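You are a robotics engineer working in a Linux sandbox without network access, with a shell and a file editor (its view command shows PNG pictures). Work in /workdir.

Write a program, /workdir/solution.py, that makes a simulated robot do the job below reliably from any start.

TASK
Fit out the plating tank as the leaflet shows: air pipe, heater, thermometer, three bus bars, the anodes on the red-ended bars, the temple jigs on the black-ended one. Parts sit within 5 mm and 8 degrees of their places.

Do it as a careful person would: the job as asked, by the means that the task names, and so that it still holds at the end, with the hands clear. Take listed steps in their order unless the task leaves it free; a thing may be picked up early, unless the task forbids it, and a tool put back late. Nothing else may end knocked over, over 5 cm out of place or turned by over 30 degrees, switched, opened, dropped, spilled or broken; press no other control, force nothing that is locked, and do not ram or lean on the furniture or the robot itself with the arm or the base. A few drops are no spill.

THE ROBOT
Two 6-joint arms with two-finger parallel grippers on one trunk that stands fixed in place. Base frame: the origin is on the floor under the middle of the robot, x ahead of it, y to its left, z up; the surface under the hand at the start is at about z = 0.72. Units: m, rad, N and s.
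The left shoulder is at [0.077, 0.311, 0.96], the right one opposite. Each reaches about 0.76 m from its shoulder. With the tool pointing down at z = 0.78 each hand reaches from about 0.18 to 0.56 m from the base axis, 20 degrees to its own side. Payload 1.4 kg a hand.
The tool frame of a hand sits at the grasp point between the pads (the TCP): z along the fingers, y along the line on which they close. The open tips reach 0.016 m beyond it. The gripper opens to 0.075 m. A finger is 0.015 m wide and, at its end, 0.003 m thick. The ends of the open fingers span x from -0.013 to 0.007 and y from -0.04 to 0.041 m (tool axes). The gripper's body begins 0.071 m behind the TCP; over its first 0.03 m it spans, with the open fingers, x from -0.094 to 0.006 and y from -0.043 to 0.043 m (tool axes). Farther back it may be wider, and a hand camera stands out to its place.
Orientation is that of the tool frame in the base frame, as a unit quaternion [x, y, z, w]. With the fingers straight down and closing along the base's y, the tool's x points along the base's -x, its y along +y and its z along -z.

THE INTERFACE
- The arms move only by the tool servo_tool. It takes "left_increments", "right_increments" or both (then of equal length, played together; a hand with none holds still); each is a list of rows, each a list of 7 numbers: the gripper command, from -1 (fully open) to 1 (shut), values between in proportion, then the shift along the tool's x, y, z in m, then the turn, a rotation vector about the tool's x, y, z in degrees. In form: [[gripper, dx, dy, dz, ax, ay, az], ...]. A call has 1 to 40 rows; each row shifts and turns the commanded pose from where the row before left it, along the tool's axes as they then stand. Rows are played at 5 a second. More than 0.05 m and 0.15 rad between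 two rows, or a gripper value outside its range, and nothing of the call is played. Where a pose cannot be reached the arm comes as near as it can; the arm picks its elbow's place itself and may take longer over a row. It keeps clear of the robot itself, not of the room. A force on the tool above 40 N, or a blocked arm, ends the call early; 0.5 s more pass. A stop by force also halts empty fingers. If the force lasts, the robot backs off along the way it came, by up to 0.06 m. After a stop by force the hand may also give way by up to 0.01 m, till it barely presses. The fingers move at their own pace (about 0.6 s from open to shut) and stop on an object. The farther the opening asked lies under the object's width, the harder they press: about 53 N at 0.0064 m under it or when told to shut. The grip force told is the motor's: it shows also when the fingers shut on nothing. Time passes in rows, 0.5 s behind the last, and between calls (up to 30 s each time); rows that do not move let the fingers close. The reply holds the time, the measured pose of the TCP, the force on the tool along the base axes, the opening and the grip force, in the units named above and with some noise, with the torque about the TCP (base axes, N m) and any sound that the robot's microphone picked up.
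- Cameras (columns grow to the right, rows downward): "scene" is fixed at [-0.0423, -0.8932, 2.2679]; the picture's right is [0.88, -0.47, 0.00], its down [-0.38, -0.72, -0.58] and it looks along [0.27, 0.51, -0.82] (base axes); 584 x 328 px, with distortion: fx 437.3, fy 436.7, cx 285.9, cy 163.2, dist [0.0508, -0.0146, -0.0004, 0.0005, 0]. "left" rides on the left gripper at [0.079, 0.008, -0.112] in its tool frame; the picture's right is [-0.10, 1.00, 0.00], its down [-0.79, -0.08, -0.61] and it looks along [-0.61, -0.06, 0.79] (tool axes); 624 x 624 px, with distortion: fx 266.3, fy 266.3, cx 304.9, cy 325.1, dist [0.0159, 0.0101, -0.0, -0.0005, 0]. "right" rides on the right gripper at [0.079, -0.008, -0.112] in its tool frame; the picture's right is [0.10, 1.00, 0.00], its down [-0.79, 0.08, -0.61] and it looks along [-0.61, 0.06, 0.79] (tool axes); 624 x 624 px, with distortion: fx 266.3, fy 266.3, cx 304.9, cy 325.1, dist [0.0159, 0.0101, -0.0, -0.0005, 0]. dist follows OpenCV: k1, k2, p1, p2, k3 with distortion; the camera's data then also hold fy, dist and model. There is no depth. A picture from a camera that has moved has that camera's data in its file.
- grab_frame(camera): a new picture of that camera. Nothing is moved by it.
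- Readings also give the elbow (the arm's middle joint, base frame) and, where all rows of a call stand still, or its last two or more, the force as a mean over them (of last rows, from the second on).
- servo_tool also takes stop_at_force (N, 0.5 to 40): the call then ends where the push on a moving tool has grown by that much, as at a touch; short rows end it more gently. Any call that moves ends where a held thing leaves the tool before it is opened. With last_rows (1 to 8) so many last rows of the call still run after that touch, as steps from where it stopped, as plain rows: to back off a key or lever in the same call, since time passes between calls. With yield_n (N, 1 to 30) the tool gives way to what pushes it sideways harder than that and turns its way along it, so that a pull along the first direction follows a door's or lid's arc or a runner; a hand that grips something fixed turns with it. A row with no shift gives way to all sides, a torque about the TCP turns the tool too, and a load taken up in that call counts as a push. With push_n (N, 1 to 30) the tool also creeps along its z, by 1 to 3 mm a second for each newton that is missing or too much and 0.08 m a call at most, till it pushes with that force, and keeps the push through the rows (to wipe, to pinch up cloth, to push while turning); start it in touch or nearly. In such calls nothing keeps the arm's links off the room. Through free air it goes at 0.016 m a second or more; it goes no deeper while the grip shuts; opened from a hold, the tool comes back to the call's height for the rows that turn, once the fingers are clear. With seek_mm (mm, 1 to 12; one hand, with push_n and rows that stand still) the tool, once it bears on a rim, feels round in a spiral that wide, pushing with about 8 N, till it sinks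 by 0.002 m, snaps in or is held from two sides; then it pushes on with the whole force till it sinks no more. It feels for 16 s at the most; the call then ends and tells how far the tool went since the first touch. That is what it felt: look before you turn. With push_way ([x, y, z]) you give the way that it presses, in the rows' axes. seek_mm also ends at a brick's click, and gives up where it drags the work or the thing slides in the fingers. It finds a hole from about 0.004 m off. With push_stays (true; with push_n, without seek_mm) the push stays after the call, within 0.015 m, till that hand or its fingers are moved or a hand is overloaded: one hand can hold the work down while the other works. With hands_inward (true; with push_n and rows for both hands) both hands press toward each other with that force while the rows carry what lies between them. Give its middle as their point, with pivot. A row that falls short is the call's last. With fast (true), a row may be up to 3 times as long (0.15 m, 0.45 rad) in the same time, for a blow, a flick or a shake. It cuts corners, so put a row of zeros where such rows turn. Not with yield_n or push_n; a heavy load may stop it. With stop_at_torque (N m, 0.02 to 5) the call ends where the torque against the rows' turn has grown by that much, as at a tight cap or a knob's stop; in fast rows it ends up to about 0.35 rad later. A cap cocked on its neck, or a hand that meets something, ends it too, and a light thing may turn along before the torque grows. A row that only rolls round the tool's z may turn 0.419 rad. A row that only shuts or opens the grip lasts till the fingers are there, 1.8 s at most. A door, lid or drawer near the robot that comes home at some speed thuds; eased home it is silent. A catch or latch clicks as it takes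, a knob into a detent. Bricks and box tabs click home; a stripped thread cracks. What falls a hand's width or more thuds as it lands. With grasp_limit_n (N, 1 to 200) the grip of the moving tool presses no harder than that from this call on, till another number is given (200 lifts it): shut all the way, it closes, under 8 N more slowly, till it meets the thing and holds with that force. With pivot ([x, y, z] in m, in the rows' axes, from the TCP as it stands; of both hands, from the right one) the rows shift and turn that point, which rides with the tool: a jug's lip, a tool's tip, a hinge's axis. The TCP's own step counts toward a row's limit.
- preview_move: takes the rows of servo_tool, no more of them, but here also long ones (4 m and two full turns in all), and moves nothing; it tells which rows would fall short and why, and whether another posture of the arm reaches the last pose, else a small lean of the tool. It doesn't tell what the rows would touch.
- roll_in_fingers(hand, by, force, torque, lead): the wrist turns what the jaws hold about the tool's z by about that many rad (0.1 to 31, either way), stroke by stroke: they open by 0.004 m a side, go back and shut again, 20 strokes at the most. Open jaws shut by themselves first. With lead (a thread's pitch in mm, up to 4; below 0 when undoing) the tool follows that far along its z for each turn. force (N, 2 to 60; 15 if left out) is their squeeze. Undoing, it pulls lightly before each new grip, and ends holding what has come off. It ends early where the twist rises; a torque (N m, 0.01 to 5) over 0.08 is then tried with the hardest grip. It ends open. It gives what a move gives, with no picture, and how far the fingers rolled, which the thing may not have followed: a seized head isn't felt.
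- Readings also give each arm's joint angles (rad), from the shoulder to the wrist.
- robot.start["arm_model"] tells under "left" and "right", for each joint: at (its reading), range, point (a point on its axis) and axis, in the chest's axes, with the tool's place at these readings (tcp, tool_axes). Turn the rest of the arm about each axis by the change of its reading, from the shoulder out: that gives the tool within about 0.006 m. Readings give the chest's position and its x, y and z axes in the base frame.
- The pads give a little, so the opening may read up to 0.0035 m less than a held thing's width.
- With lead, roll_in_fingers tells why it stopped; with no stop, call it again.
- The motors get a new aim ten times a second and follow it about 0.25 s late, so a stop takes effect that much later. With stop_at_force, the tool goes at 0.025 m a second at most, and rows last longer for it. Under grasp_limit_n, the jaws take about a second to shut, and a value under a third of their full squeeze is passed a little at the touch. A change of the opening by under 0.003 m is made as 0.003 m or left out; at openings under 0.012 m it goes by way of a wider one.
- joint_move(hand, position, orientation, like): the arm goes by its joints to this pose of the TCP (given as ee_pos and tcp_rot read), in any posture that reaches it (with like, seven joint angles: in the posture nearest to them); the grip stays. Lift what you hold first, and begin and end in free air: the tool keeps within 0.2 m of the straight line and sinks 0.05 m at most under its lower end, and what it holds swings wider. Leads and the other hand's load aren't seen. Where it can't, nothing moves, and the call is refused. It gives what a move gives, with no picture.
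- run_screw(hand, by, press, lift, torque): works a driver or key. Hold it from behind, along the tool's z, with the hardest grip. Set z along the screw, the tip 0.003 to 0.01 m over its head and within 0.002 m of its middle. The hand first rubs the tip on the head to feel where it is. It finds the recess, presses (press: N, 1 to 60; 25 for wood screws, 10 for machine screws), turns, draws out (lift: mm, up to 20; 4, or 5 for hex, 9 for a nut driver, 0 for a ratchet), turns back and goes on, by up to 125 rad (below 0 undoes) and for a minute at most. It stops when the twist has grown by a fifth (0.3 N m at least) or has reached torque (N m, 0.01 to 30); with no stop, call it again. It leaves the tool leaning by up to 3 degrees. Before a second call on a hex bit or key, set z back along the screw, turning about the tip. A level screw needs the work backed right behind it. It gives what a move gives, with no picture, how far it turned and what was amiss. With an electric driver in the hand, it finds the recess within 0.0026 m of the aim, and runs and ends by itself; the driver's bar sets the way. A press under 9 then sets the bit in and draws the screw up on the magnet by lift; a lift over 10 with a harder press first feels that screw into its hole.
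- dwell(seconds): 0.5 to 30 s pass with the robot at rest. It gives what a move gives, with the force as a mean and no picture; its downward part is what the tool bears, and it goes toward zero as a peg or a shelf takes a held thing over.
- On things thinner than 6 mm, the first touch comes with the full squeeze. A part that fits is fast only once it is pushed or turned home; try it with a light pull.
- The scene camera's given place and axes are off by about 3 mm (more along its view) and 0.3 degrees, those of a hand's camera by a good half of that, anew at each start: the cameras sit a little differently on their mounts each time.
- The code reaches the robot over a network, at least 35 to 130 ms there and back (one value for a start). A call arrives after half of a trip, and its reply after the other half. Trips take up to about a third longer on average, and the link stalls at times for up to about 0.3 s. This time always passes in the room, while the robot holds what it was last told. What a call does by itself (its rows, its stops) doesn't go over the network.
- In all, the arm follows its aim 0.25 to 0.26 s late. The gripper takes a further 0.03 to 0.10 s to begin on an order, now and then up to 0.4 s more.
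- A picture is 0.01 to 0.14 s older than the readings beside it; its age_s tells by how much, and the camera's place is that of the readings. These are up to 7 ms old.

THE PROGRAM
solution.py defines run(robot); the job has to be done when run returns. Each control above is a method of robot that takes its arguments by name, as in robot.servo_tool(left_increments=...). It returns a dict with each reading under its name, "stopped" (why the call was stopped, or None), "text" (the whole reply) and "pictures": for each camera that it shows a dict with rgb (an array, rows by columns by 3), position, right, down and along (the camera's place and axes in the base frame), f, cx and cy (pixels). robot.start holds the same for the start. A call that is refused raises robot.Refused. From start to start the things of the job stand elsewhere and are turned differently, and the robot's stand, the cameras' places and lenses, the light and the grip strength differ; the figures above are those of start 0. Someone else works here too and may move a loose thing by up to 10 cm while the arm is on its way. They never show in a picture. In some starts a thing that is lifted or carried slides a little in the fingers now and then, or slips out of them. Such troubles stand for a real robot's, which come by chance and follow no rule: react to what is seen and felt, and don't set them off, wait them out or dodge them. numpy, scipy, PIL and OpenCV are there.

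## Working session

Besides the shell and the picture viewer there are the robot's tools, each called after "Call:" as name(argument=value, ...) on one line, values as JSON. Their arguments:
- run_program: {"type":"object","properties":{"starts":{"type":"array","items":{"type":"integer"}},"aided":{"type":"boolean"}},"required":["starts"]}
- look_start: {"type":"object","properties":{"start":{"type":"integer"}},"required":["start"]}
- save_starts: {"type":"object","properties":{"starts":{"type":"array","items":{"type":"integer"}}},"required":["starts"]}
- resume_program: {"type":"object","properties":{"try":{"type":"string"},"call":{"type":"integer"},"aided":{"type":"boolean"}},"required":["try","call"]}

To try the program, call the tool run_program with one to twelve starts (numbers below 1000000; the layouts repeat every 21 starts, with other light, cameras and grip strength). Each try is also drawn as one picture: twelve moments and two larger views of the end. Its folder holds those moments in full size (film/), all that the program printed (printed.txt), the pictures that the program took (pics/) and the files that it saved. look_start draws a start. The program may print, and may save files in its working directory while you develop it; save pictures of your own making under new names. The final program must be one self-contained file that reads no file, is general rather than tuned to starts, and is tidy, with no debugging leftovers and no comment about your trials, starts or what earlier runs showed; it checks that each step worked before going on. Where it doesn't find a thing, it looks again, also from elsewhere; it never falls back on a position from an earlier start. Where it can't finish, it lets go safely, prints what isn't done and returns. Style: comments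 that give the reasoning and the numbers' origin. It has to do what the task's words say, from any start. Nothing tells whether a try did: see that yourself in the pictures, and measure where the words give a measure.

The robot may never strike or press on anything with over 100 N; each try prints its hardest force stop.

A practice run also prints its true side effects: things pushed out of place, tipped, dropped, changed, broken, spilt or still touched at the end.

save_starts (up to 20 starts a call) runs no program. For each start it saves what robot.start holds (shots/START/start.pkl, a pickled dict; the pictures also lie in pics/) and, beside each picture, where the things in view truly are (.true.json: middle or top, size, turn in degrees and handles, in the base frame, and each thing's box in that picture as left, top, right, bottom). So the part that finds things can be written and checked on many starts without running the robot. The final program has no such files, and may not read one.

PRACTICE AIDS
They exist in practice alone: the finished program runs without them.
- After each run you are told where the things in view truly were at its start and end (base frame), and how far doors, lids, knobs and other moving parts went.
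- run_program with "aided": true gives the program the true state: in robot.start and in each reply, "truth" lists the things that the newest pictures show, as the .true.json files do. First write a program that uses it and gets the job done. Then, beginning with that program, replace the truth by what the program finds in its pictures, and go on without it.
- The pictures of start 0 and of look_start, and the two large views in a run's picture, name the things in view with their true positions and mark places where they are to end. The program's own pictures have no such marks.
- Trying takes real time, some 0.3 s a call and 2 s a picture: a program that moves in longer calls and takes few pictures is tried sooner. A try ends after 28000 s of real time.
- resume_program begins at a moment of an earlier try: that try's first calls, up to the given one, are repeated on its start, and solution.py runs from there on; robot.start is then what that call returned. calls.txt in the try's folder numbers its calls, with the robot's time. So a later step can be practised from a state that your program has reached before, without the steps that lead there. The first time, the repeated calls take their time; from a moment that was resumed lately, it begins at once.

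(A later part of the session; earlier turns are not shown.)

```bash
cd /workdir; cat src/30_vision.py src/40_linkage.py src/50_belief.py
```

```text
# --------------------------------------------------------------------- vision

BINS = 12  # edge directions, 15 degrees apart


def camera_pose(picture):
    axes = np.array([picture["right"], picture["down"], picture["along"]], float).T
    return pose(Rotation.from_matrix(axes).as_matrix(), picture["position"])


class View:
    """One undistorted picture with its edge points and the pose of its camera."""

    def __init__(self, picture):
        rgb = picture["rgb"]
        self.height, self.width = rgb.shape[:2]
        self.f = np.array([picture["f"], picture.get("fy", picture["f"])])
        self.c = np.array([picture["cx"], picture["cy"]])
        K = np.array([[self.f[0], 0, self.c[0]], [0, self.f[1], self.c[1]], [0, 0, 1]])
        mx, my = cv2.initUndistortRectifyMap(K, np.array(picture.get("dist", np.zeros(5)), float),
                                             None, K, (self.width, self.height), cv2.CV_32FC1)
        self.rgb = cv2.remap(rgb.astype(np.float32), mx, my, cv2.INTER_CUBIC,
                             borderMode=cv2.BORDER_REPLICATE).clip(1, 255)
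        self.usable = (mx > 3) & (my > 3) & (mx < self.width - 4) & (my < self.height - 4)
        self.pose = camera_pose(picture)
        self._find_edges()
        self._gaps, self._maps = None, {}

    def _find_edges(self):
        # The square root evens out the contrast of dark and bright things. Colour is
        # grainier than brightness, so it is smoothed more and counts for less.
        root = np.sqrt(self.rgb)
        grey = root @ np.float32([0.3, 0.55, 0.15])
        layers = [(grey, 0.8), (0.7 * (root[..., 0] - root[..., 1]), 1.1),
                  (0.5 * (root[..., 2] - grey), 1.1)]
        xx = yy = xy = 0
        for layer, sigma in layers:
            layer = cv2.GaussianBlur(layer, (0, 0), sigma)
            gx, gy = cv2.Scharr(layer, -1, 1, 0) / 32, cv2.Scharr(layer, -1, 0, 1) / 32
            xx, yy, xy = xx + gx * gx, yy + gy * gy, xy + gx * gy
        power = np.sqrt((xx + yy + np.hypot(xx - yy, 2 * xy)) / 2)
        angle = np.arctan2(2 * cv2.blur(xy, (3, 3)), cv2.blur(xx - yy, (3, 3))) / 2
        nx, ny = np.cos(angle), np.sin(angle)
        x, y = np.meshgrid(np.arange(self.width, dtype=np.float32), np.arange(self.height, dtype=np.float32))
        ahead, behind = (cv2.remap(power, x + s * nx, y + s * ny, cv2.INTER_CUBIC) for s in (1, -1))
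        floor = max(2.8 * np.median(power), 0.05)  # most pixels show grain alone
        peak = (power > ahead) & (power >= behind) & (power > floor) & self.usable
        off = 0.5 * (behind - ahead)[peak] / (behind + ahead - 2 * power)[peak]
        self.edge_xy = np.c_[x[peak] + off * nx[peak], y[peak] + off * ny[peak]]
        self.edge_angle = angle[peak]
        self.edge_weight = np.minimum(power[peak] / (3 * floor), 1)
        self.tree = cKDTree(self._key(self.edge_xy, self.edge_angle))

    @staticmethod
    def _key(xy, angle):
        """Place and direction as one point, so that 15 degrees count as 2.5 pixels."""
        return np.c_[xy, 5 * np.cos(2 * angle), 5 * np.sin(2 * angle)]

    def match(self, xy, normal, within):
        """For each model point: way to the nearest like edge along the normal, and its weight."""
        angle = np.arctan2(normal[:, 1], normal[:, 0])
        gap, i = self.tree.query(self._key(xy, angle), distance_upper_bound=within + 3)
        i = np.where(np.isfinite(gap), i, 0)
        good = np.isfinite(gap) & (np.cos(2 * (self.edge_angle[i] - angle)) > 0.72)
        return ((self.edge_xy[i] - xy) * normal).sum(1), good * self.edge_weight[i]

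    def forget(self, samples):
        """Disregard from now on the edges that these samples account for."""
        _, xy, normal = self.outline(samples)
        for near in self.tree.query_ball_point(self._key(xy, np.arctan2(normal[:, 1], normal[:, 0])), 2.5):
            self.edge_weight[near] = 0
        self._gaps, self._maps = None, {}

    def response(self, sigma):
        """Per direction, how near an edge is, less the local mean so that clutter earns nothing."""
        if self._gaps is None:
            x, y = np.round(self.edge_xy).astype(int).T
            self._gaps = []
            for k in range(BINS):
                near = (np.cos(2 * (self.edge_angle - k * np.pi / BINS)) > 0.88) & (self.edge_weight > 0.45)
                free = np.ones((self.height, self.width), np.uint8)
                free[y[near], x[near]] = 0
                self._gaps.append(np.minimum(cv2.distanceTransform(free, cv2.DIST_L2, 3), 99))
        if sigma not in self._maps:
            maps = [np.exp(np.float32(-0.5 / sigma ** 2) * gap * gap) for gap in self._gaps]
            self._maps[sigma] = np.array([(m - cv2.blur(m, (41, 41))) * self.usable for m in maps])
        return self._maps[sigma]

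    def pixels(self, camera_points):
        return camera_points[..., :2] / np.maximum(camera_points[..., 2:], 1e-3) * self.f + self.c

    def project(self, points):
        return self.pixels(apply(inv(self.pose), points))

    def inside(self, xy):
        x, y = np.round(xy.clip(-1, 9999)).astype(int).T
        within = (x >= 0) & (y >= 0) & (x < self.width) & (y < self.height)
        return within & self.usable[y * within, x * within]

    def outline(self, samples):
        """Camera-frame points, their pixels and their normals, for samples (point, tangent, radius)."""
        to_camera = inv(self.pose)
        p, t = apply(to_camera, samples[:, :3]), samples[:, 3:6] @ to_camera[:3, :3].T
        p = p + samples[:, 6:7] * unit(np.cross(t, p))
        along = t[:, :2] * p[:, 2:] - p[:, :2] * t[:, 2:]
        return p, self.pixels(p), unit(along[:, ::-1] * [-1, 1])

    def visible(self, things, others=()):
        """The edge samples of the things (shape, pose) that this view shows, in the room's frame."""
        samples = np.vstack([moved(shape.samples, M) for shape, M in things])
        p, xy, _ = self.outline(samples)
        tangent = samples[:, 3:6] @ self.pose[:3, :3]
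        slant = np.linalg.norm(np.cross(tangent, unit(p)), axis=1)
        # Samples crowd together on far or foreshortened edges: keep one per 2 pixels or so.
        spacing = 2.5 * MM * slant * self.f[0] / np.maximum(p[:, 2], 1e-3)
        keep = (p[:, 2] > 0.02) & self.inside(xy) & (np.arange(len(p)) * 0.618 % 1 < spacing / 2)
        samples, points = samples[keep], apply(self.pose, p[keep])
        keep = ~self.hidden(points, things) & ~self.hidden(points, others, 0.5 * MM)
        return samples[keep]

    def hidden(self, points, things, grow=-0.25 * MM):
        hidden = np.zeros(len(points), bool)
        eye = self.pose[:3, 3]
        ways = unit(points - eye)
        for shape, M in things:
            centre = apply(M, shape.centre) - eye
            ahead = np.maximum(ways @ centre, 0)
            near = ~hidden & (centre @ centre - ahead ** 2 < shape.size ** 2)
            if near.any():
                hidden[near] = shape.hides(apply(inv(M), eye), apply(inv(M), points[near]), grow)
        return hidden

    def hits(self, samples):
        """For each sample, how surely an edge lies within about a pixel of it: 0 to 1."""
        _, xy, normal = self.outline(samples)
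        gap, weight = self.match(xy, normal, 1.5)
        return np.exp(-0.5 * (gap / 0.8) ** 2) * (weight > 0)

    def slopes(self, samples, frame):
        """Pixels and normals of the samples, and their gain along the normal per small motion of frame."""
        p, xy, normal = self.outline(samples)
        to_frame = inv(frame) @ self.pose
        pull = np.c_[normal * self.f, -(normal * (xy - self.c)).sum(1)] / p[:, 2:] @ to_frame[:3, :3].T
        return xy, normal, np.c_[pull, np.cross(apply(to_frame, p), pull)]

    def fit(self, groups, frames, spread, x, scale):
        """Move each frame so that its group of samples lies on edges.

        spread is the covariance of all the motions beforehand, x a guess at them that is good
        to scale pixels. Returns the motions, their covariance, and the moved groups."""
        prior, local = np.linalg.inv(spread), [moved(samples, inv(M)) for samples, M in zip(groups, frames)]
        for scale in [s for s in (6, 3, 1.5) if s < 2 * scale] + [0.7]:
            for _ in range(5):
                poses = frames @ screw(x.reshape(-1, 6))
                groups = [moved(samples, M) for samples, M in zip(local, poses)]
                xy, normal, J = zip(*map(self.slopes, groups, poses))
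                (gap, weight), J = self.match(np.vstack(xy), np.vstack(normal), 2.5 * scale), block_diag(*J)
                # Neighbouring samples share their errors, so each counts for a fifth.
                weight = 0.2 * weight / (1 + (gap / scale) ** 2) ** 2 / scale ** 2
                information = J.T * weight @ J + prior
                step = np.linalg.solve(information, J.T @ (weight * gap) - prior @ x)
                x = x + step
                if np.abs(J @ step).max() < 0.1 * scale:
                    break
        return x, np.linalg.inv(information), groups

    def guesses(self, samples, frame, spread, count, budget=6000, within=np.inf):
        """The likeliest motions of frame as (score, motion, pixels to which it is good).

        They come from a grid over 2.5 standard deviations, laid out along the motions
        that show most in the picture and as fine as the budget allows. within says to
        how many pixels the frame's place in the picture is known already."""
        J, root = self.slopes(samples, frame)[2], np.linalg.cholesky(spread)
        axes = root @ np.linalg.eigh(root.T @ J.T @ J @ root)[1]
        # A motion may show in a few edges alone, such as the ends of a bar: go by those.
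        gains, step = 0.6 * np.percentile(np.abs(J @ axes), 96, axis=0) + 1e-9, 2.0
        ranges = 1 / np.hypot(1 / gains, 1 / within)
        if ranges.max() < 1.2:
            return [(0.0, np.zeros(6), 1.5)]
        while np.prod(2 * (2.5 * ranges // step) + 1) > 2 * budget:
            step *= 1.4
        grid = np.stack(np.meshgrid(*[np.arange(-n, n + 1) for n in 2.5 * ranges // step]), -1).reshape(-1, 6)
        grid = grid[np.linalg.norm(grid * step / ranges, axis=1) < 2.7]
        motions = grid * step / gains @ axes.T
        scores = self.scores(moved(samples, inv(frame)), frame @ screw(motions), self.response(0.6 * step))
        return [(scores[i], motions[i], 0.7 * step) for i in best_apart(scores, grid, 2.5, count)]

    def fine_guesses(self, samples, frame, spread, within):
        """The same, with a finer grid round each coarse guess."""
        result = []
        for score, x, scale in self.guesses(samples, frame, spread, 4, within=within):
            if scale > 2:
                there = frame @ screw(x)
                score, more, scale = self.guesses(moved(samples, there @ inv(frame)), there, spread, 1,
                                                  3000, 0.8 * scale)[0]
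                x = x + more
            result.append((x, scale))
        return result

    def scores(self, samples, poses, maps):
        """For many poses at once, how well a thing's samples meet edges."""
        samples = samples[::len(samples) // 200 + 1]
        p = self.outline(moved(samples, poses[len(poses) // 2]))[0]
        p = apply(inv(poses[len(poses) // 2]) @ self.pose, p)
        ends = np.vstack([p, p + MM * samples[:, 3:6]])
        ends = np.c_[ends, np.ones(len(ends))].T.astype(np.float32)
        lens = np.array([[self.f[0], 0, self.c[0]], [0, self.f[1], self.c[1]], [0, 0, 1]]) @ inv(self.pose)[:3]
        result, n = [], len(p)
        for batch in np.array_split((lens @ poses).astype(np.float32), len(poses) // 500 + 1):
            x, y, z = (batch.reshape(-1, 4) @ ends).reshape(len(batch), 3, -1).transpose(1, 0, 2)
            x, y = x / z.clip(1e-3), y / z.clip(1e-3)
            k = np.rint(np.arctan2(x[:, n:] - x[:, :n], y[:, :n] - y[:, n:]) * (BINS / np.pi)).astype(int) % BINS
            x, y = (np.rint(a[:, :n].clip(0, size - 1)).astype(int) for a, size in ((x, self.width), (y, self.height)))
            result.append(maps[k, y, x].mean(1))
        return np.concatenate(result)

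    def colours(self, points, others=()):
        """The colours at those of the points that can be seen."""
        xy = self.project(points)
        x, y = np.round(xy[self.inside(xy) & ~self.hidden(points, others)]).astype(int).T
        return self.rgb[y, x]


def moved(samples, M):
    return np.c_[apply(M, samples[:, :3]), samples[:, 3:6] @ M[:3, :3].T, samples[:, 6]]


def best_apart(scores, grid, gap, count):
    """Indices of the best scores whose grid points lie at least gap apart."""
    scores, chosen = scores.copy(), []
    while len(chosen) < count and np.isfinite(scores.max()):
        chosen.append(int(scores.argmax()))
        scores[np.linalg.norm(grid - grid[chosen[-1]], axis=1) < gap] = -np.inf
    return chosen
# ----------------------------------------------------------------- kinematics

def tool_pose(reading, side):
    return pose(Rotation.from_quat(reading[side + "_tcp_rot"]).as_matrix(), reading[side + "_ee_pos"])


class Linkage:
    """One arm in closed form. Its angles are azimuth, three pitches (down is positive),
    wrist yaw and roll; all are zero with the arm stretched out straight ahead."""

    AXES = "zyyyzx"
    JOINTS = [0, 1, 3, 4, 5, 6]  # the third of the seven listed joints is rigid
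    TOOL_AXES = np.array([[0, 0, 1.0], [0, 1, 0], [-1, 0, 0]])

    def __init__(self, start, side):
        model = {key: np.array(value) for key, value in start["arm_model"][side].items()}
        chest = np.array(start["chest position"])
        point, axis = model["point"][self.JOINTS] + chest, unit(model["axis"][self.JOINTS])
        tool = pose(Rotation.from_matrix(model["tool_axes"].T).as_matrix(), model["tcp"] + chest)
        wrist = point[5] + axis[5] * ((point[4] - point[5]) @ axis[5])
        self.base = np.r_[point[0, :2], point[1, 2]]
        self.lengths = np.linalg.norm(np.diff([self.base, *point[1:4], wrist], axis=0), axis=1)
        self.wrist = apply(inv(tool), wrist)
        self.at_start = self.angles(tool)
        self.signs = np.sign((self.chain(self.at_start)[2] * axis).sum(1))
        self.zero = model["at"][self.JOINTS] - self.signs * self.at_start
        self.limits = np.sort((model["range"][self.JOINTS].T - self.zero) * self.signs, axis=0)

    def chain(self, q):
        """The tool's pose, and a point on each joint's axis with its direction."""
        R, p, points, axes = np.eye(3), self.base, [], []
        for angle, name, length in zip(q, self.AXES, [*self.lengths, 0, 0]):
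            k = "xyz".index(name)
            points.append(p)
            axes.append(R[:, k])
            R = R @ rot(np.eye(3)[k] * angle)
            p = p + length * R[:, 0]
        R = R @ self.TOOL_AXES
        return pose(R, p - R @ self.wrist), np.array(points), np.array(axes)

    def tool(self, q):
        return self.chain(q)[0]

    def jacobian(self, q):
        """Shift and turn of the tool, in base axes, for each joint."""
        tool, points, axes = self.chain(q)
        return np.vstack([np.cross(axes, tool[:3, 3] - points).T, axes.T])

    def solve(self, tools):
        """Elbow-up angles for one pose or many, and the length left before the arm is straight."""
        offset, upper, fore, link = self.lengths
        R = tools[..., :3, :3]
        x, y, z = np.moveaxis(tools[..., :3, 3] + R @ self.wrist - self.base, -1, 0)
        azimuth = np.arctan2(y, x)
        c, s = np.cos(azimuth), np.sin(azimuth)
        along = R[..., 2]
        out, across = along[..., 0] * c + along[..., 1] * s, along[..., 1] * c - along[..., 0] * s
        pitch, yaw = np.arctan2(-along[..., 2], out), np.arcsin(across.clip(-1, 1))
        yaw_axis = np.stack([np.sin(pitch) * c, np.sin(pitch) * s, np.cos(pitch)], -1)
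        roll = np.arctan2((R[..., 1] * yaw_axis).sum(-1), -(R[..., 0] * yaw_axis).sum(-1))
        r, z = np.hypot(x, y) - offset - link * np.cos(pitch), z + link * np.sin(pitch)
        span = np.hypot(r, z)
        elbow = np.arccos(((span ** 2 - upper ** 2 - fore ** 2) / (2 * upper * fore)).clip(-1, 1))
        shoulder = -np.arctan2(z, r) - np.arctan2(fore * np.sin(elbow), upper + fore * np.cos(elbow))
        return np.stack([azimuth, shoulder, elbow, pitch - shoulder - elbow, yaw, roll], -1), upper + fore - span

    def angles(self, tools):
        return self.solve(tools)[0]

    def readings(self, q):
        """The seven joint readings that belong to these angles."""
        return np.insert(self.zero + self.signs * q, 2, 0.0)
# --------------------------------------------------------------------- belief
#
# The hands lie millimetres and degrees from where the motors say, and the fits are to a
# millimetre. So one Kalman filter holds all that is uncertain: each arm's errors, the
# camera mounts, and the pose of every thing relative to whatever carries it. A picture
# measures a thing relative to a camera and so corrects everything between the two.

class Belief:
    def __init__(self):
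        self.cov, self.frames = np.zeros((0, 0)), []

    def enrol(self, frame, sigmas):
        first = len(self.cov)
        self.cov = block_diag(self.cov, np.diag(sigmas ** 2))
        self.frames.append(frame)
        return slice(first, len(self.cov))

    def spread(self, J):
        return J @ self.cov @ J.T

    def update(self, J, spread, change, narrowed):
        """Learn that J @ error, with covariance spread so far, is change with covariance narrowed."""
        gain = np.linalg.solve(spread, J @ self.cov).T
        self.cov = self.cov - gain @ (spread - narrowed) @ gain.T
        self.cov = (self.cov + self.cov.T) / 2
        for frame in self.frames:
            frame.correct(gain[frame.slot] @ change)

    def fade(self, slot, keep, root):
        """Keep that share of what is known about these errors, and add fresh ones: root's columns."""
        scale = np.ones(len(self.cov))
        scale[slot] = keep
        self.cov = self.cov * scale * scale[:, None]
        self.cov[slot, slot] += root @ root.T

    def save(self):
        return self.cov, [(frame.parent, frame.value) for frame in self.frames]

    def restore(self, saved):
        self.cov = saved[0]
        for frame, (parent, value) in zip(self.frames, saved[1]):
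            frame.parent, frame.value = parent, value


class Frame:
    """An uncertain pose (its value) relative to a parent frame, or to the base."""

    located = True

    def __init__(self, belief, parent, value, sigmas):
        self.belief, self.parent, self.value = belief, parent, value
        self.slot = belief.enrol(self, sigmas)

    @property
    def pose(self):
        return self.parent.pose @ self.value if self.parent else self.value

    def jacobian(self):
        """How this frame moves in the base frame with each error that the belief holds."""
        J = self.parent.jacobian() if self.parent else np.zeros((6, len(self.belief.cov)))
        J[:, self.slot] = adjoint(self.pose)
        return J

    def relative_to(self, other):
        """The same, for its motion against another frame and in its own axes."""
        return adjoint(inv(self.pose)) @ (self.jacobian() - other.jacobian())

    def correct(self, error):
        self.value = self.value @ screw(error)

    def loosen(self, sigmas, axes=np.eye(4)):
        """It may have moved by so much along and about these axes, given in its own frame."""
        self.belief.fade(self.slot, 1, adjoint(axes) * sigmas)

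    def assume(self, parent, value, sigmas):
        """Forget all about it and start from a guess."""
        self.parent, self.value = parent, value
        self.belief.fade(self.slot, 0, np.diag(sigmas))

    def hand_to(self, parent):
        """From now on it rides on another frame."""
        change = np.eye(len(self.belief.cov))
        change[self.slot] = self.relative_to(parent)
        self.belief.cov = self.belief.spread(change)
        self.parent, self.value = parent, inv(parent.pose) @ self.pose


class Links(Frame):
    """The tool's pose as the links really stand. Its value is a list of joint errors (rad):
    fixed offsets, give under gravity, and play that changes as each joint moves.

    The figures are this type of arm's, from hand-camera pictures in many postures."""

    OFFSET = np.array([0.005, 0.006, 0.005, 0.04, 0.02, 0.05])
    GIVE = np.array([0, 1.2, 1.4, 5.3, 14.7, 0]) * 1e-3  # per N m
    GIVE_SPREAD = np.array([0.01, 0.3, 0.4, 1, 2.5, 4]) * 1e-3
    PLAY = np.array([0.003, 0.0022, 0.0015, 0.0025, 0.0025, 0.002])
    NOSE_UP = 0.95  # degrees: the readings allow for the mean sag

    def __init__(self, belief, linkage):
        shoulder = Frame(belief, None, pose(p=linkage.base) @ turn("y", -self.NOSE_UP), slack(1, 1, 1, 0.17, 0.17, 0.05))
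        super().__init__(belief, shoulder, np.r_[np.zeros(6), self.GIVE, np.zeros(6)],
                         np.r_[self.OFFSET, self.GIVE_SPREAD, self.PLAY])
        self.linkage, self.q = linkage, linkage.at_start
        self._terms, self._cached = self.terms(self.q), (None, None, None)
        # The readings are true in position, despite the offsets, with the tool pointing
        # down in the middle of its range.
        self.lever = linkage.jacobian(linkage.angles(hand_at((440, linkage.base[1] / MM, 850), 0, 0)))[:3]

    def terms(self, q):
        # Rough masses (kg) at elbow, wrist and gripper: their scale is part of the give.
        tool, points, axes = self.linkage.chain(q)
        torque = np.zeros(6)
        for place, mass, joints in ((points[2], 1.0, 2), (points[3], 0.6, 3), (points[4], 0.6, 4),
                                    (apply(tool, (-0.044, 0, -0.09)), 0.7, 6)):
            torque[:joints] += (np.cross(place - points, (0, 0, -9.8 * mass)) * axes).sum(1)[:joints]
        return np.hstack([np.eye(6), np.diag(torque), np.eye(6)])

    def read(self, q):
        """Take new motor angles. Play is taken up within about a degree of travel."""
        keep = np.exp(-np.abs(q - self.q) / 0.02)
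        self.q, self._terms = q, self.terms(q)
        self.shake(keep)

    def shake(self, keep=0.0, size=1.0):
        self.value = np.r_[self.value[:12], keep * self.value[12:]]
        self.belief.fade(slice(self.slot.stop - 6, self.slot.stop), keep,
                         np.diag(size * self.PLAY * np.sqrt(1 - keep ** 2)))

    @property
    def root(self):
        """Takes the linkage's own base frame to the true one."""
        return self.parent.pose @ pose(p=-self.linkage.base - self.lever @ self.value[:6])

    def chain(self):
        """The tool's true pose, and a point on each joint's axis with its direction."""
        if self._cached[0] is not self.value or self._cached[1] is not self.q:
            root, (tool, points, axes) = self.root, self.linkage.chain(self.q + self._terms @ self.value)
            self._cached = self.value, self.q, (root @ tool, apply(root, points), axes @ root[:3, :3].T)
        return self._cached[2]

    @property
    def pose(self):
        return self.chain()[0]

    def jacobian(self):
        _, points, axes = self.chain()
        J = self.parent.jacobian()
        J[:, self.slot] = np.c_[np.cross(points, axes), axes].T @ self._terms
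        J[:3, self.slot.start:self.slot.start + 6] -= self.lever
        return J

    def correct(self, error):
        self.value = self.value + error

    def motors_for(self, tool):
        """The motor angles that put the links at this pose."""
        q = self.linkage.angles(inv(self.root) @ tool)
        return q - self.terms(q - self._terms @ self.value) @ self.value

    def margin(self, tools):
        """How far the poses are inside the arm's range. A degree at a joint counts as 3 mm."""
        q, spare = self.linkage.solve(inv(self.root) @ tools)
        q = q - self.value[:6]
        room = np.minimum(q - self.linkage.limits[0], self.linkage.limits[1] - q).min(-1)
        return np.minimum(spare, 3 * MM * np.degrees(room))

    def nearest(self, q):
        """The nearest link angles that are 2 degrees inside the range, with the elbow still bent."""
        q = q + max(0, np.radians(12) - q[2]) * np.array([0, -0.5, 1, -0.5, 0, 0])  # this keeps the hand's place
        return q.clip(*self.linkage.limits + self.value[:6] + np.radians([[2], [-2]]))
```

```bash
cd /workdir; cat src/55_arm.py src/65_hunt.py src/70_planner.py
```

```text
# ------------------------------------------------------------------- the arms

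class Trouble(Exception):
    """A step did not go as planned."""


class Stuck(Exception):
    """Trying again would not help."""


def raised(M, height):
    return shift(z=height) @ M


def subdivide(poses, step):
    """The poses after the first, with more between them at most step mm or step / 4 degrees apart."""
    result = []
    for A, B in zip(poses, poses[1:]):
        count = int(max(distance(A, B) / MM, 4 * angle_between(A, B)) / step) + 1
        result += [between(A, B, k / count) for k in range(1, count + 1)]
    return result


class Arm:
    """Moves one hand to true poses, as far as the belief knows the arm's errors.

    Three poses are kept in the motors' terms: where they read, where they are meant to
    read (the aim), and the command. The command leads each joint by what its friction
    will cost, and adds trims that are learnt from the misses."""

    DRAG = np.array([1.5, 4, 4, 10, 11, 9]) * 1e-3  # rad by which a joint trails a slow command
    FINGERTIPS = np.array([[0, 0, 8 * MM]])

    def __init__(self, robot, belief, side):
        self.robot, self.side = robot, side
        self.linkage = Linkage(robot.start, side)
        self.links = Links(belief, self.linkage)
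        self.hand = Frame(belief, self.links, np.eye(4), slack(0.5, 0.5, 0.5, 0.2, 0.2, 0.2))
        self.read = self.aim = self.command = self.linkage.tool(self.linkage.at_start)
        self.mount = inv(self.read) @ camera_pose(robot.start["pictures"][side])
        self.camera = Frame(belief, self.hand, self.mount, slack(1.2, 1.2, 2, 0.2, 0.2, 0.2))
        self.lead, self.joint_trim, self.trim = np.zeros(6), np.zeros(6), np.zeros(3)
        self.grip, self.opening = -1.0, robot.start[side + "_grip_width"] / MM
        self.in_step = False  # whether self.command is exactly the robot's own commanded pose
        self.held = self.first_hold = None  # the part in the hand, and its pose there when it was taken

    def shapes(self):
        """Hand and arm as they stand now."""
        _, points, axes = self.links.chain()
        limbs = [(LIMB, pose(np.c_[way, axes[1], np.cross(way, axes[1])], a))
                 for a, way in zip(points[1:3], unit(np.diff(points[1:4], axis=0)))]
        return hand_shapes(self.hand.pose, self.opening) + limbs

    def note(self, reply):
        self.read, self.opening = tool_pose(reply, self.side), reply[self.side + "_grip_width"] / MM
        self.links.read(self.linkage.angles(self.read))

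    def wait(self, seconds=0.5):
        self.note(self.robot.dwell(seconds=seconds))

    def picture(self):
        self.wait()
        # A picture's pose has more digits than a reading, so it serves as the reading.
        view = View(self.robot.grab_frame(camera=self.side)["pictures"][self.side])
        self.read = view.pose @ inv(self.mount)
        self.links.read(self.linkage.angles(self.read))
        return view

    def get_in_step(self):
        """Stay where the hand is, by a move after which the commanded pose is known exactly."""
        here = self.read
        self.note(self.robot.joint_move(hand=self.side, position=here[:3, 3].tolist(),
                                        orientation=Rotation.from_matrix(here[:3, :3]).as_quat().tolist(),
                                        like=self.linkage.readings(self.linkage.angles(here)).tolist()))
        self.aim, self.command, self.in_step = here, here, True

    def play(self, commands, pace, **options):
        """Command these poses in turn, at pace mm a row. False if the robot stopped short."""
        way = [self.command] + subdivide([self.command] + commands, pace)
        for first in range(0, len(way) - 1, 40):
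            stretch = way[first:first + 41]
            steps = [inv(A) @ B for A, B in zip(stretch, stretch[1:])]
            rows = [[self.grip, *D[:3, 3].tolist(), *np.degrees(rotvec(D)).tolist()] for D in steps]
            reply = self.robot.servo_tool(**{self.side + "_increments": rows}, **options)
            self.note(reply)
            if reply["stopped"]:
                # The robot leaves its command on the way, as far along as the tool got, unless it says otherwise.
                on_the_way = min(stretch[:1] + subdivide(stretch, 1), key=lambda M: distance(M, self.read))
                self.command = self.read if "now the measured" in reply["stopped"] else on_the_way
                self.aim, self.in_step = self.read, False
                return False
            self.command = stretch[-1]
        return True

    def aim_at(self, tool):
        """Make this true pose the aim, and return the command for it."""
        q = self.links.motors_for(tool @ inv(self.hand.value))
        self.lead = (self.lead + 4 * (q - self.linkage.angles(self.aim)) / self.DRAG).clip(-1, 1)
        self.aim = self.linkage.tool(q)
        return pose(p=self.trim) @ self.linkage.tool(q + self.lead * self.DRAG + self.joint_trim)

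    def miss(self, points):
        """The way from where these points of the hand are to their aim."""
        return apply(self.aim, points) - apply(self.read, points)

    def trim_wrist(self, gain):
        """Take back a share of the last miss in direction, and return that miss (rad)."""
        miss = self.linkage.angles(self.aim) - self.links.q
        miss = np.array([miss[1:4].sum(), miss[4], miss[5]])  # the three pitches add up
        self.joint_trim[3:] += gain * miss.clip(-0.03, 0.03)
        return np.abs(miss).max()

    def go(self, tools, pace=30):
        """Straight from pose to pose, through free air. What it falls short by is mostly sag, and starts the trims."""
        self.trim, self.joint_trim = np.zeros(3), np.zeros(6)
        if not self.play([self.aim_at(tool) for tool in tools], pace):
            raise Trouble("the %s arm was stopped on its way" % self.side)
        self.trim_wrist(0.8)

    def step_to(self, tool, points):
        """One short, slow step that takes back 0.4 of the last miss of these points.

        Each step scatters by about half a millimetre, so taking back more would only add noise."""
        self.trim = (self.trim + 0.4 * self.miss(points).mean(0).clip(-3 * MM, 3 * MM)).clip(-10 * MM, 10 * MM)
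        return self.play([self.aim_at(tool)], 12, stop_at_force=40)

    def settle(self, tool, points, within):
        """In free air, turn the hand to this pose and bring these points to within so many mm."""
        for _ in range(5):
            self.step_to(tool, points)
            if self.trim_wrist(0.4) < 0.012 and np.linalg.norm(self.miss(points), axis=1).max() < within * MM:
                break

    def creep(self, start, end, points, step):
        """From one pose to the next in short steps. False, and no longer pressing, if the hand is held back."""
        way, free = unit(apply(end, points).mean(0) - apply(start, points).mean(0)), self.trim
        for tool in subdivide([start, end], step):
            for again in range(4):
                moving = self.step_to(tool, points)
                lag = self.miss(points).mean(0) @ way
                # A sinking hand that is free hangs at or below its command, drag apart. One that
                # lags even at the second asking, 3.5 mm above it, is borne with about 10 N.
                bare = self.linkage.tool(self.linkage.angles(self.aim) + self.joint_trim)
                above = self.read[2, 3] - bare[2, 3] - self.trim[2]
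                if not moving or (way[2] < -0.5 and again and lag > 2.5 * MM and above > 3.5 * MM):
                    self.trim, self.aim = free, self.read
                    self.play([self.aim_at(self.hand.pose)], 12)
                    return False
                if lag < 3 * MM:
                    break
            free = self.trim if lag < 1.5 * MM else free
        return True

    def open_to(self, width):
        """Set the fingers; 0 shuts them with full force."""
        self.grip = float(np.clip(1 - width / 37.5, -1, 1))
        self.play([self.command] * 2, 12)
# ------------------------------------------------------ finding a fallen part

class Hunt:
    """Looks for a part in any attitude, in several pictures of the spot where it was lost.

    Only edges that no known thing accounts for are counted. Poses are kept in the frame of
    the nearest fixture, since that is what each camera has just been measured against."""

    LEVELS = 2, 13, 122  # mm: the table; floors and base plates; rims, rails and bars

    def __init__(self, scene, part):
        self.scene, self.shape, self.views = scene, part.shape, []
        self.spot = apply(part.pose, part.shape.centre)
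        self.fixture = min(scene.fixtures, key=lambda f: f.shape.depth(apply(inv(f.pose), [self.spot]))[0])
        self.last = inv(self.fixture.pose) @ part.pose
        self.random = np.random.default_rng(0)

    def local(self, shapes):
        return [(shape, inv(self.fixture.pose) @ M) for shape, M in shapes]

    def add(self, view, camera):
        scene = self.scene
        view.pose = inv(self.fixture.pose) @ camera.pose
        things, arms = self.local(scene.shapes()), self.local(sum((arm.shapes() for arm in scene.arms), []))
        view.forget(view.visible(things + arms))
        self.views.append((view, things + arms))

    def seeds(self):
        """Attitudes at each level. Whatever topples does so about its long axis x, and only then turns far."""
        for roll, yaw, level in itertools.product(range(-105, 106, 15), range(-180, 180, 15), self.LEVELS):
            if abs(roll) >= 60 or abs(yaw) <= 45:
                M = turn("z", yaw_of(self.last) + yaw) @ turn("x", roll)
                middle = apply(self.last, self.shape.centre) - apply(M, self.shape.centre)
                yield pose(p=(*middle[:2], level * MM - apply(M, self.shape.corners)[:, 2].min())) @ M

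    def best_of(self, M, poses, blur, blinds=True):
        """Of these poses near M, the one whose edges the pictures show best, with its score."""
        total = np.zeros(len(poses))
        for view, others in self.views:
            samples = view.visible([(self.shape, M)], others if blinds else ())
            if len(samples):
                local = moved(samples[::len(samples) // 60 + 1], inv(M))
                total += len(samples) * view.scores(local, poses, view.response(blur))
        return total.max(), poses[total.argmax()]

    def support(self, M):
        """The part's edge samples in all pictures, and how surely each is on an edge."""
        return np.concatenate([view.hits(view.visible([(self.shape, M)], others)) for view, others in self.views])

    def result(self):
        """The likeliest pose: from a coarse grid first, then from ever finer random tries round the best ones."""
        shifts = np.array([shift(x, y) for x in range(-98, 99, 7) for y in range(-98, 99, 7) if np.hypot(x, y) < 102])
        best = [self.best_of(M, shifts @ M, 4, False) for M in self.seeds()] + [(np.inf, self.last)]
        middle, things = pose(p=self.shape.centre), self.local(self.scene.shapes())
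        for keep, size in ((80, 4), (40, 3), (20, 2), (10, 1.3), (5, 0.8), (5, 0.5)):
            spread = size * MM * np.r_[1, 1, 1, 1 / (self.shape.size * np.ones(3))]
            tries = middle @ screw(spread * self.random.normal(size=(800, 6))) @ inv(middle)
            best = sorted((b for b in best if clearance([(self.shape, b[1])], things, 0) > -3 * MM - 2 * size * MM), key=lambda b: -b[0])
            best = [self.best_of(M, M @ tries, max(size, 1)) for _, M in best[:keep]]
        return max((M for _, M in best), key=lambda M: (self.support(M) - 0.35).sum(), default=self.last)
# ------------------------------------------------------------------- planning

# Which arm takes a part by which grip to which seat. For skew and lean, see Kind.
Plan = collections.namedtuple("Plan", "cost arm grip skew lean seat")


def poses_out(source, kind, seat):
    upright = source @ turn("x", -kind.hang)
    return [source] + [upright @ shift(u * np.sign(seat.u), v, height) for u, v, height, _ in kind.way_out]


def poses_in(seat, kind, lean):
    # A leaning bar cannot sink as far into its notches: 0.1 mm less a degree.
    poses = [seat.pose @ shift(u * np.sign(seat.u), v, height) for u, v, height, _ in kind.way_in]
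    for stop, depth in enumerate(kind.pivots):
        short = max(0, 0.1 * lean - kind.way_in[stop][2])
        poses[stop] = poses[stop] @ shift(z=short - depth) @ turn("x", lean) @ shift(z=depth)
    return poses


class Planner:
    def __init__(self, scene):
        self.scene = scene

    def obstacles(self, without):
        return self.scene.shapes(without) + [(FURNITURE, np.eye(4))]

    def transfer(self, part, seat, source=None):
        """The best plan to take the part from source to the seat, or None. With no source it is in a hand."""
        kind, options = part.kind, []
        if source is None:
            arms, grips, skews = [arm for arm in self.scene.arms if arm.held is part], inv(part.value)[None], (0,)
        else:
            arms, grips, skews = self.scene.arms, kind.grips, kind.skews
        tilts = np.degrees(np.arccos(-grips[:, 2, 2]))
        for arm, skew, lean in itertools.product(arms, skews, kind.leans):
            poses = [] if source is None else poses_out(source @ turn("x", skew), kind, part.seat)
            tools = np.array(poses + poses_in(seat, kind, lean))[:, None] @ grips
            margin = arm.links.margin(tools).min(0)
            wrist_yaw = np.degrees(np.abs(arm.linkage.angles(tools)[..., 4])).max(0)
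            # Prefer a hand that is near upright, straight on its arm and well inside its range.
            costs = np.abs(tilts - 25) / 10 + wrist_yaw / 30 + (skew + lean) / 5 + ((0.035 - margin).clip(0) / 0.012) ** 2
            options += [(Plan(costs[i], arm, grips[i], skew, lean, seat), i, tools[-1, i])
                        for i in np.flatnonzero(margin > (2 * MM if source is None else 6 * MM))]
        obstacles, best = self.obstacles([part]), None

        def gap(tool):
            """The fingertips should keep 4 mm from things, the rest of the hand 12 mm."""
            return min(3 * clearance(hand_shapes(tool, kind.opening)[1:], obstacles, 4 * MM),
                       clearance([(PALM, tool), (CAMERA, tool)], obstacles, 12 * MM))

        @functools.cache
        def gap_at_source(i, skew):
            return 12 * MM if source is None else gap(source @ turn("x", skew) @ grips[i])

        for plan, i, seated in sorted(options, key=lambda option: option[0].cost):
            if best and plan.cost > best.cost:
                break
            least = gap_at_source(i, plan.skew) > 0 and min(gap_at_source(i, plan.skew), gap(seated))
            plan = plan._replace(cost=plan.cost + (12 * MM - least) / (2 * MM))
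            if least > 0 and (not best or plan.cost < best.cost):
                best = plan
        return best

    def route(self, arm, goal):
        """Tool poses from where the hand is to the goal: up by the shoulder, across by the joints, down."""
        start, root = arm.hand.pose, arm.links.root
        obstacles = self.obstacles([arm.held])
        obstacles += [s for other in self.scene.arms if other is not arm
                      for s in other.shapes() + [(CAMERA, other.hand.pose)]]

        def gap(tool):
            load = [(arm.held.shape, tool @ arm.held.value)] if arm.held else []
            return clearance(hand_shapes(tool, arm.opening) + [(CAMERA, tool)] + load, obstacles, 25 * MM)

        def lifted(tool, height):
            q = arm.linkage.angles(inv(root) @ tool)
            angle = max(0, height - tool[2, 3]) / np.linalg.norm(tool[:2, 3] - root[:2, 3] - arm.linkage.base[:2])
            return arm.links.nearest(q + angle * np.array([0, -1, 0, 0.5, 0, 0]))

        best, ends = (-np.inf, None), [(tool, gap(tool)) for tool in (start, goal)]
        for height in (0, 0.94, 0.97, 1.0, 1.03, 1.06, 1.1):
            corners = [lifted(start, 0), lifted(start, height), lifted(goal, height), lifted(goal, 0)]
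            way = [root @ arm.linkage.tool(a + (b - a) * share) for a, b in zip(corners, corners[1:])
                   for share in np.linspace(0, 1, int(np.abs(b - a).max() / 0.04) + 2)[1:] if (a != b).any()]
            way = way or [start]
            # The gap may be as narrow as it is at either end, and must widen from there.
            spare = min(gap(tool) - min(20 * MM, *(g + 0.15 * distance(tool, end) - MM for end, g in ends))
                        for tool in way)
            best = max(best, (spare, way), key=lambda option: option[0])
            if spare >= 0:
                break
        if best[0] < -12 * MM:
            raise Trouble("no free way for the %s hand" % arm.side)
        return best[1]
```

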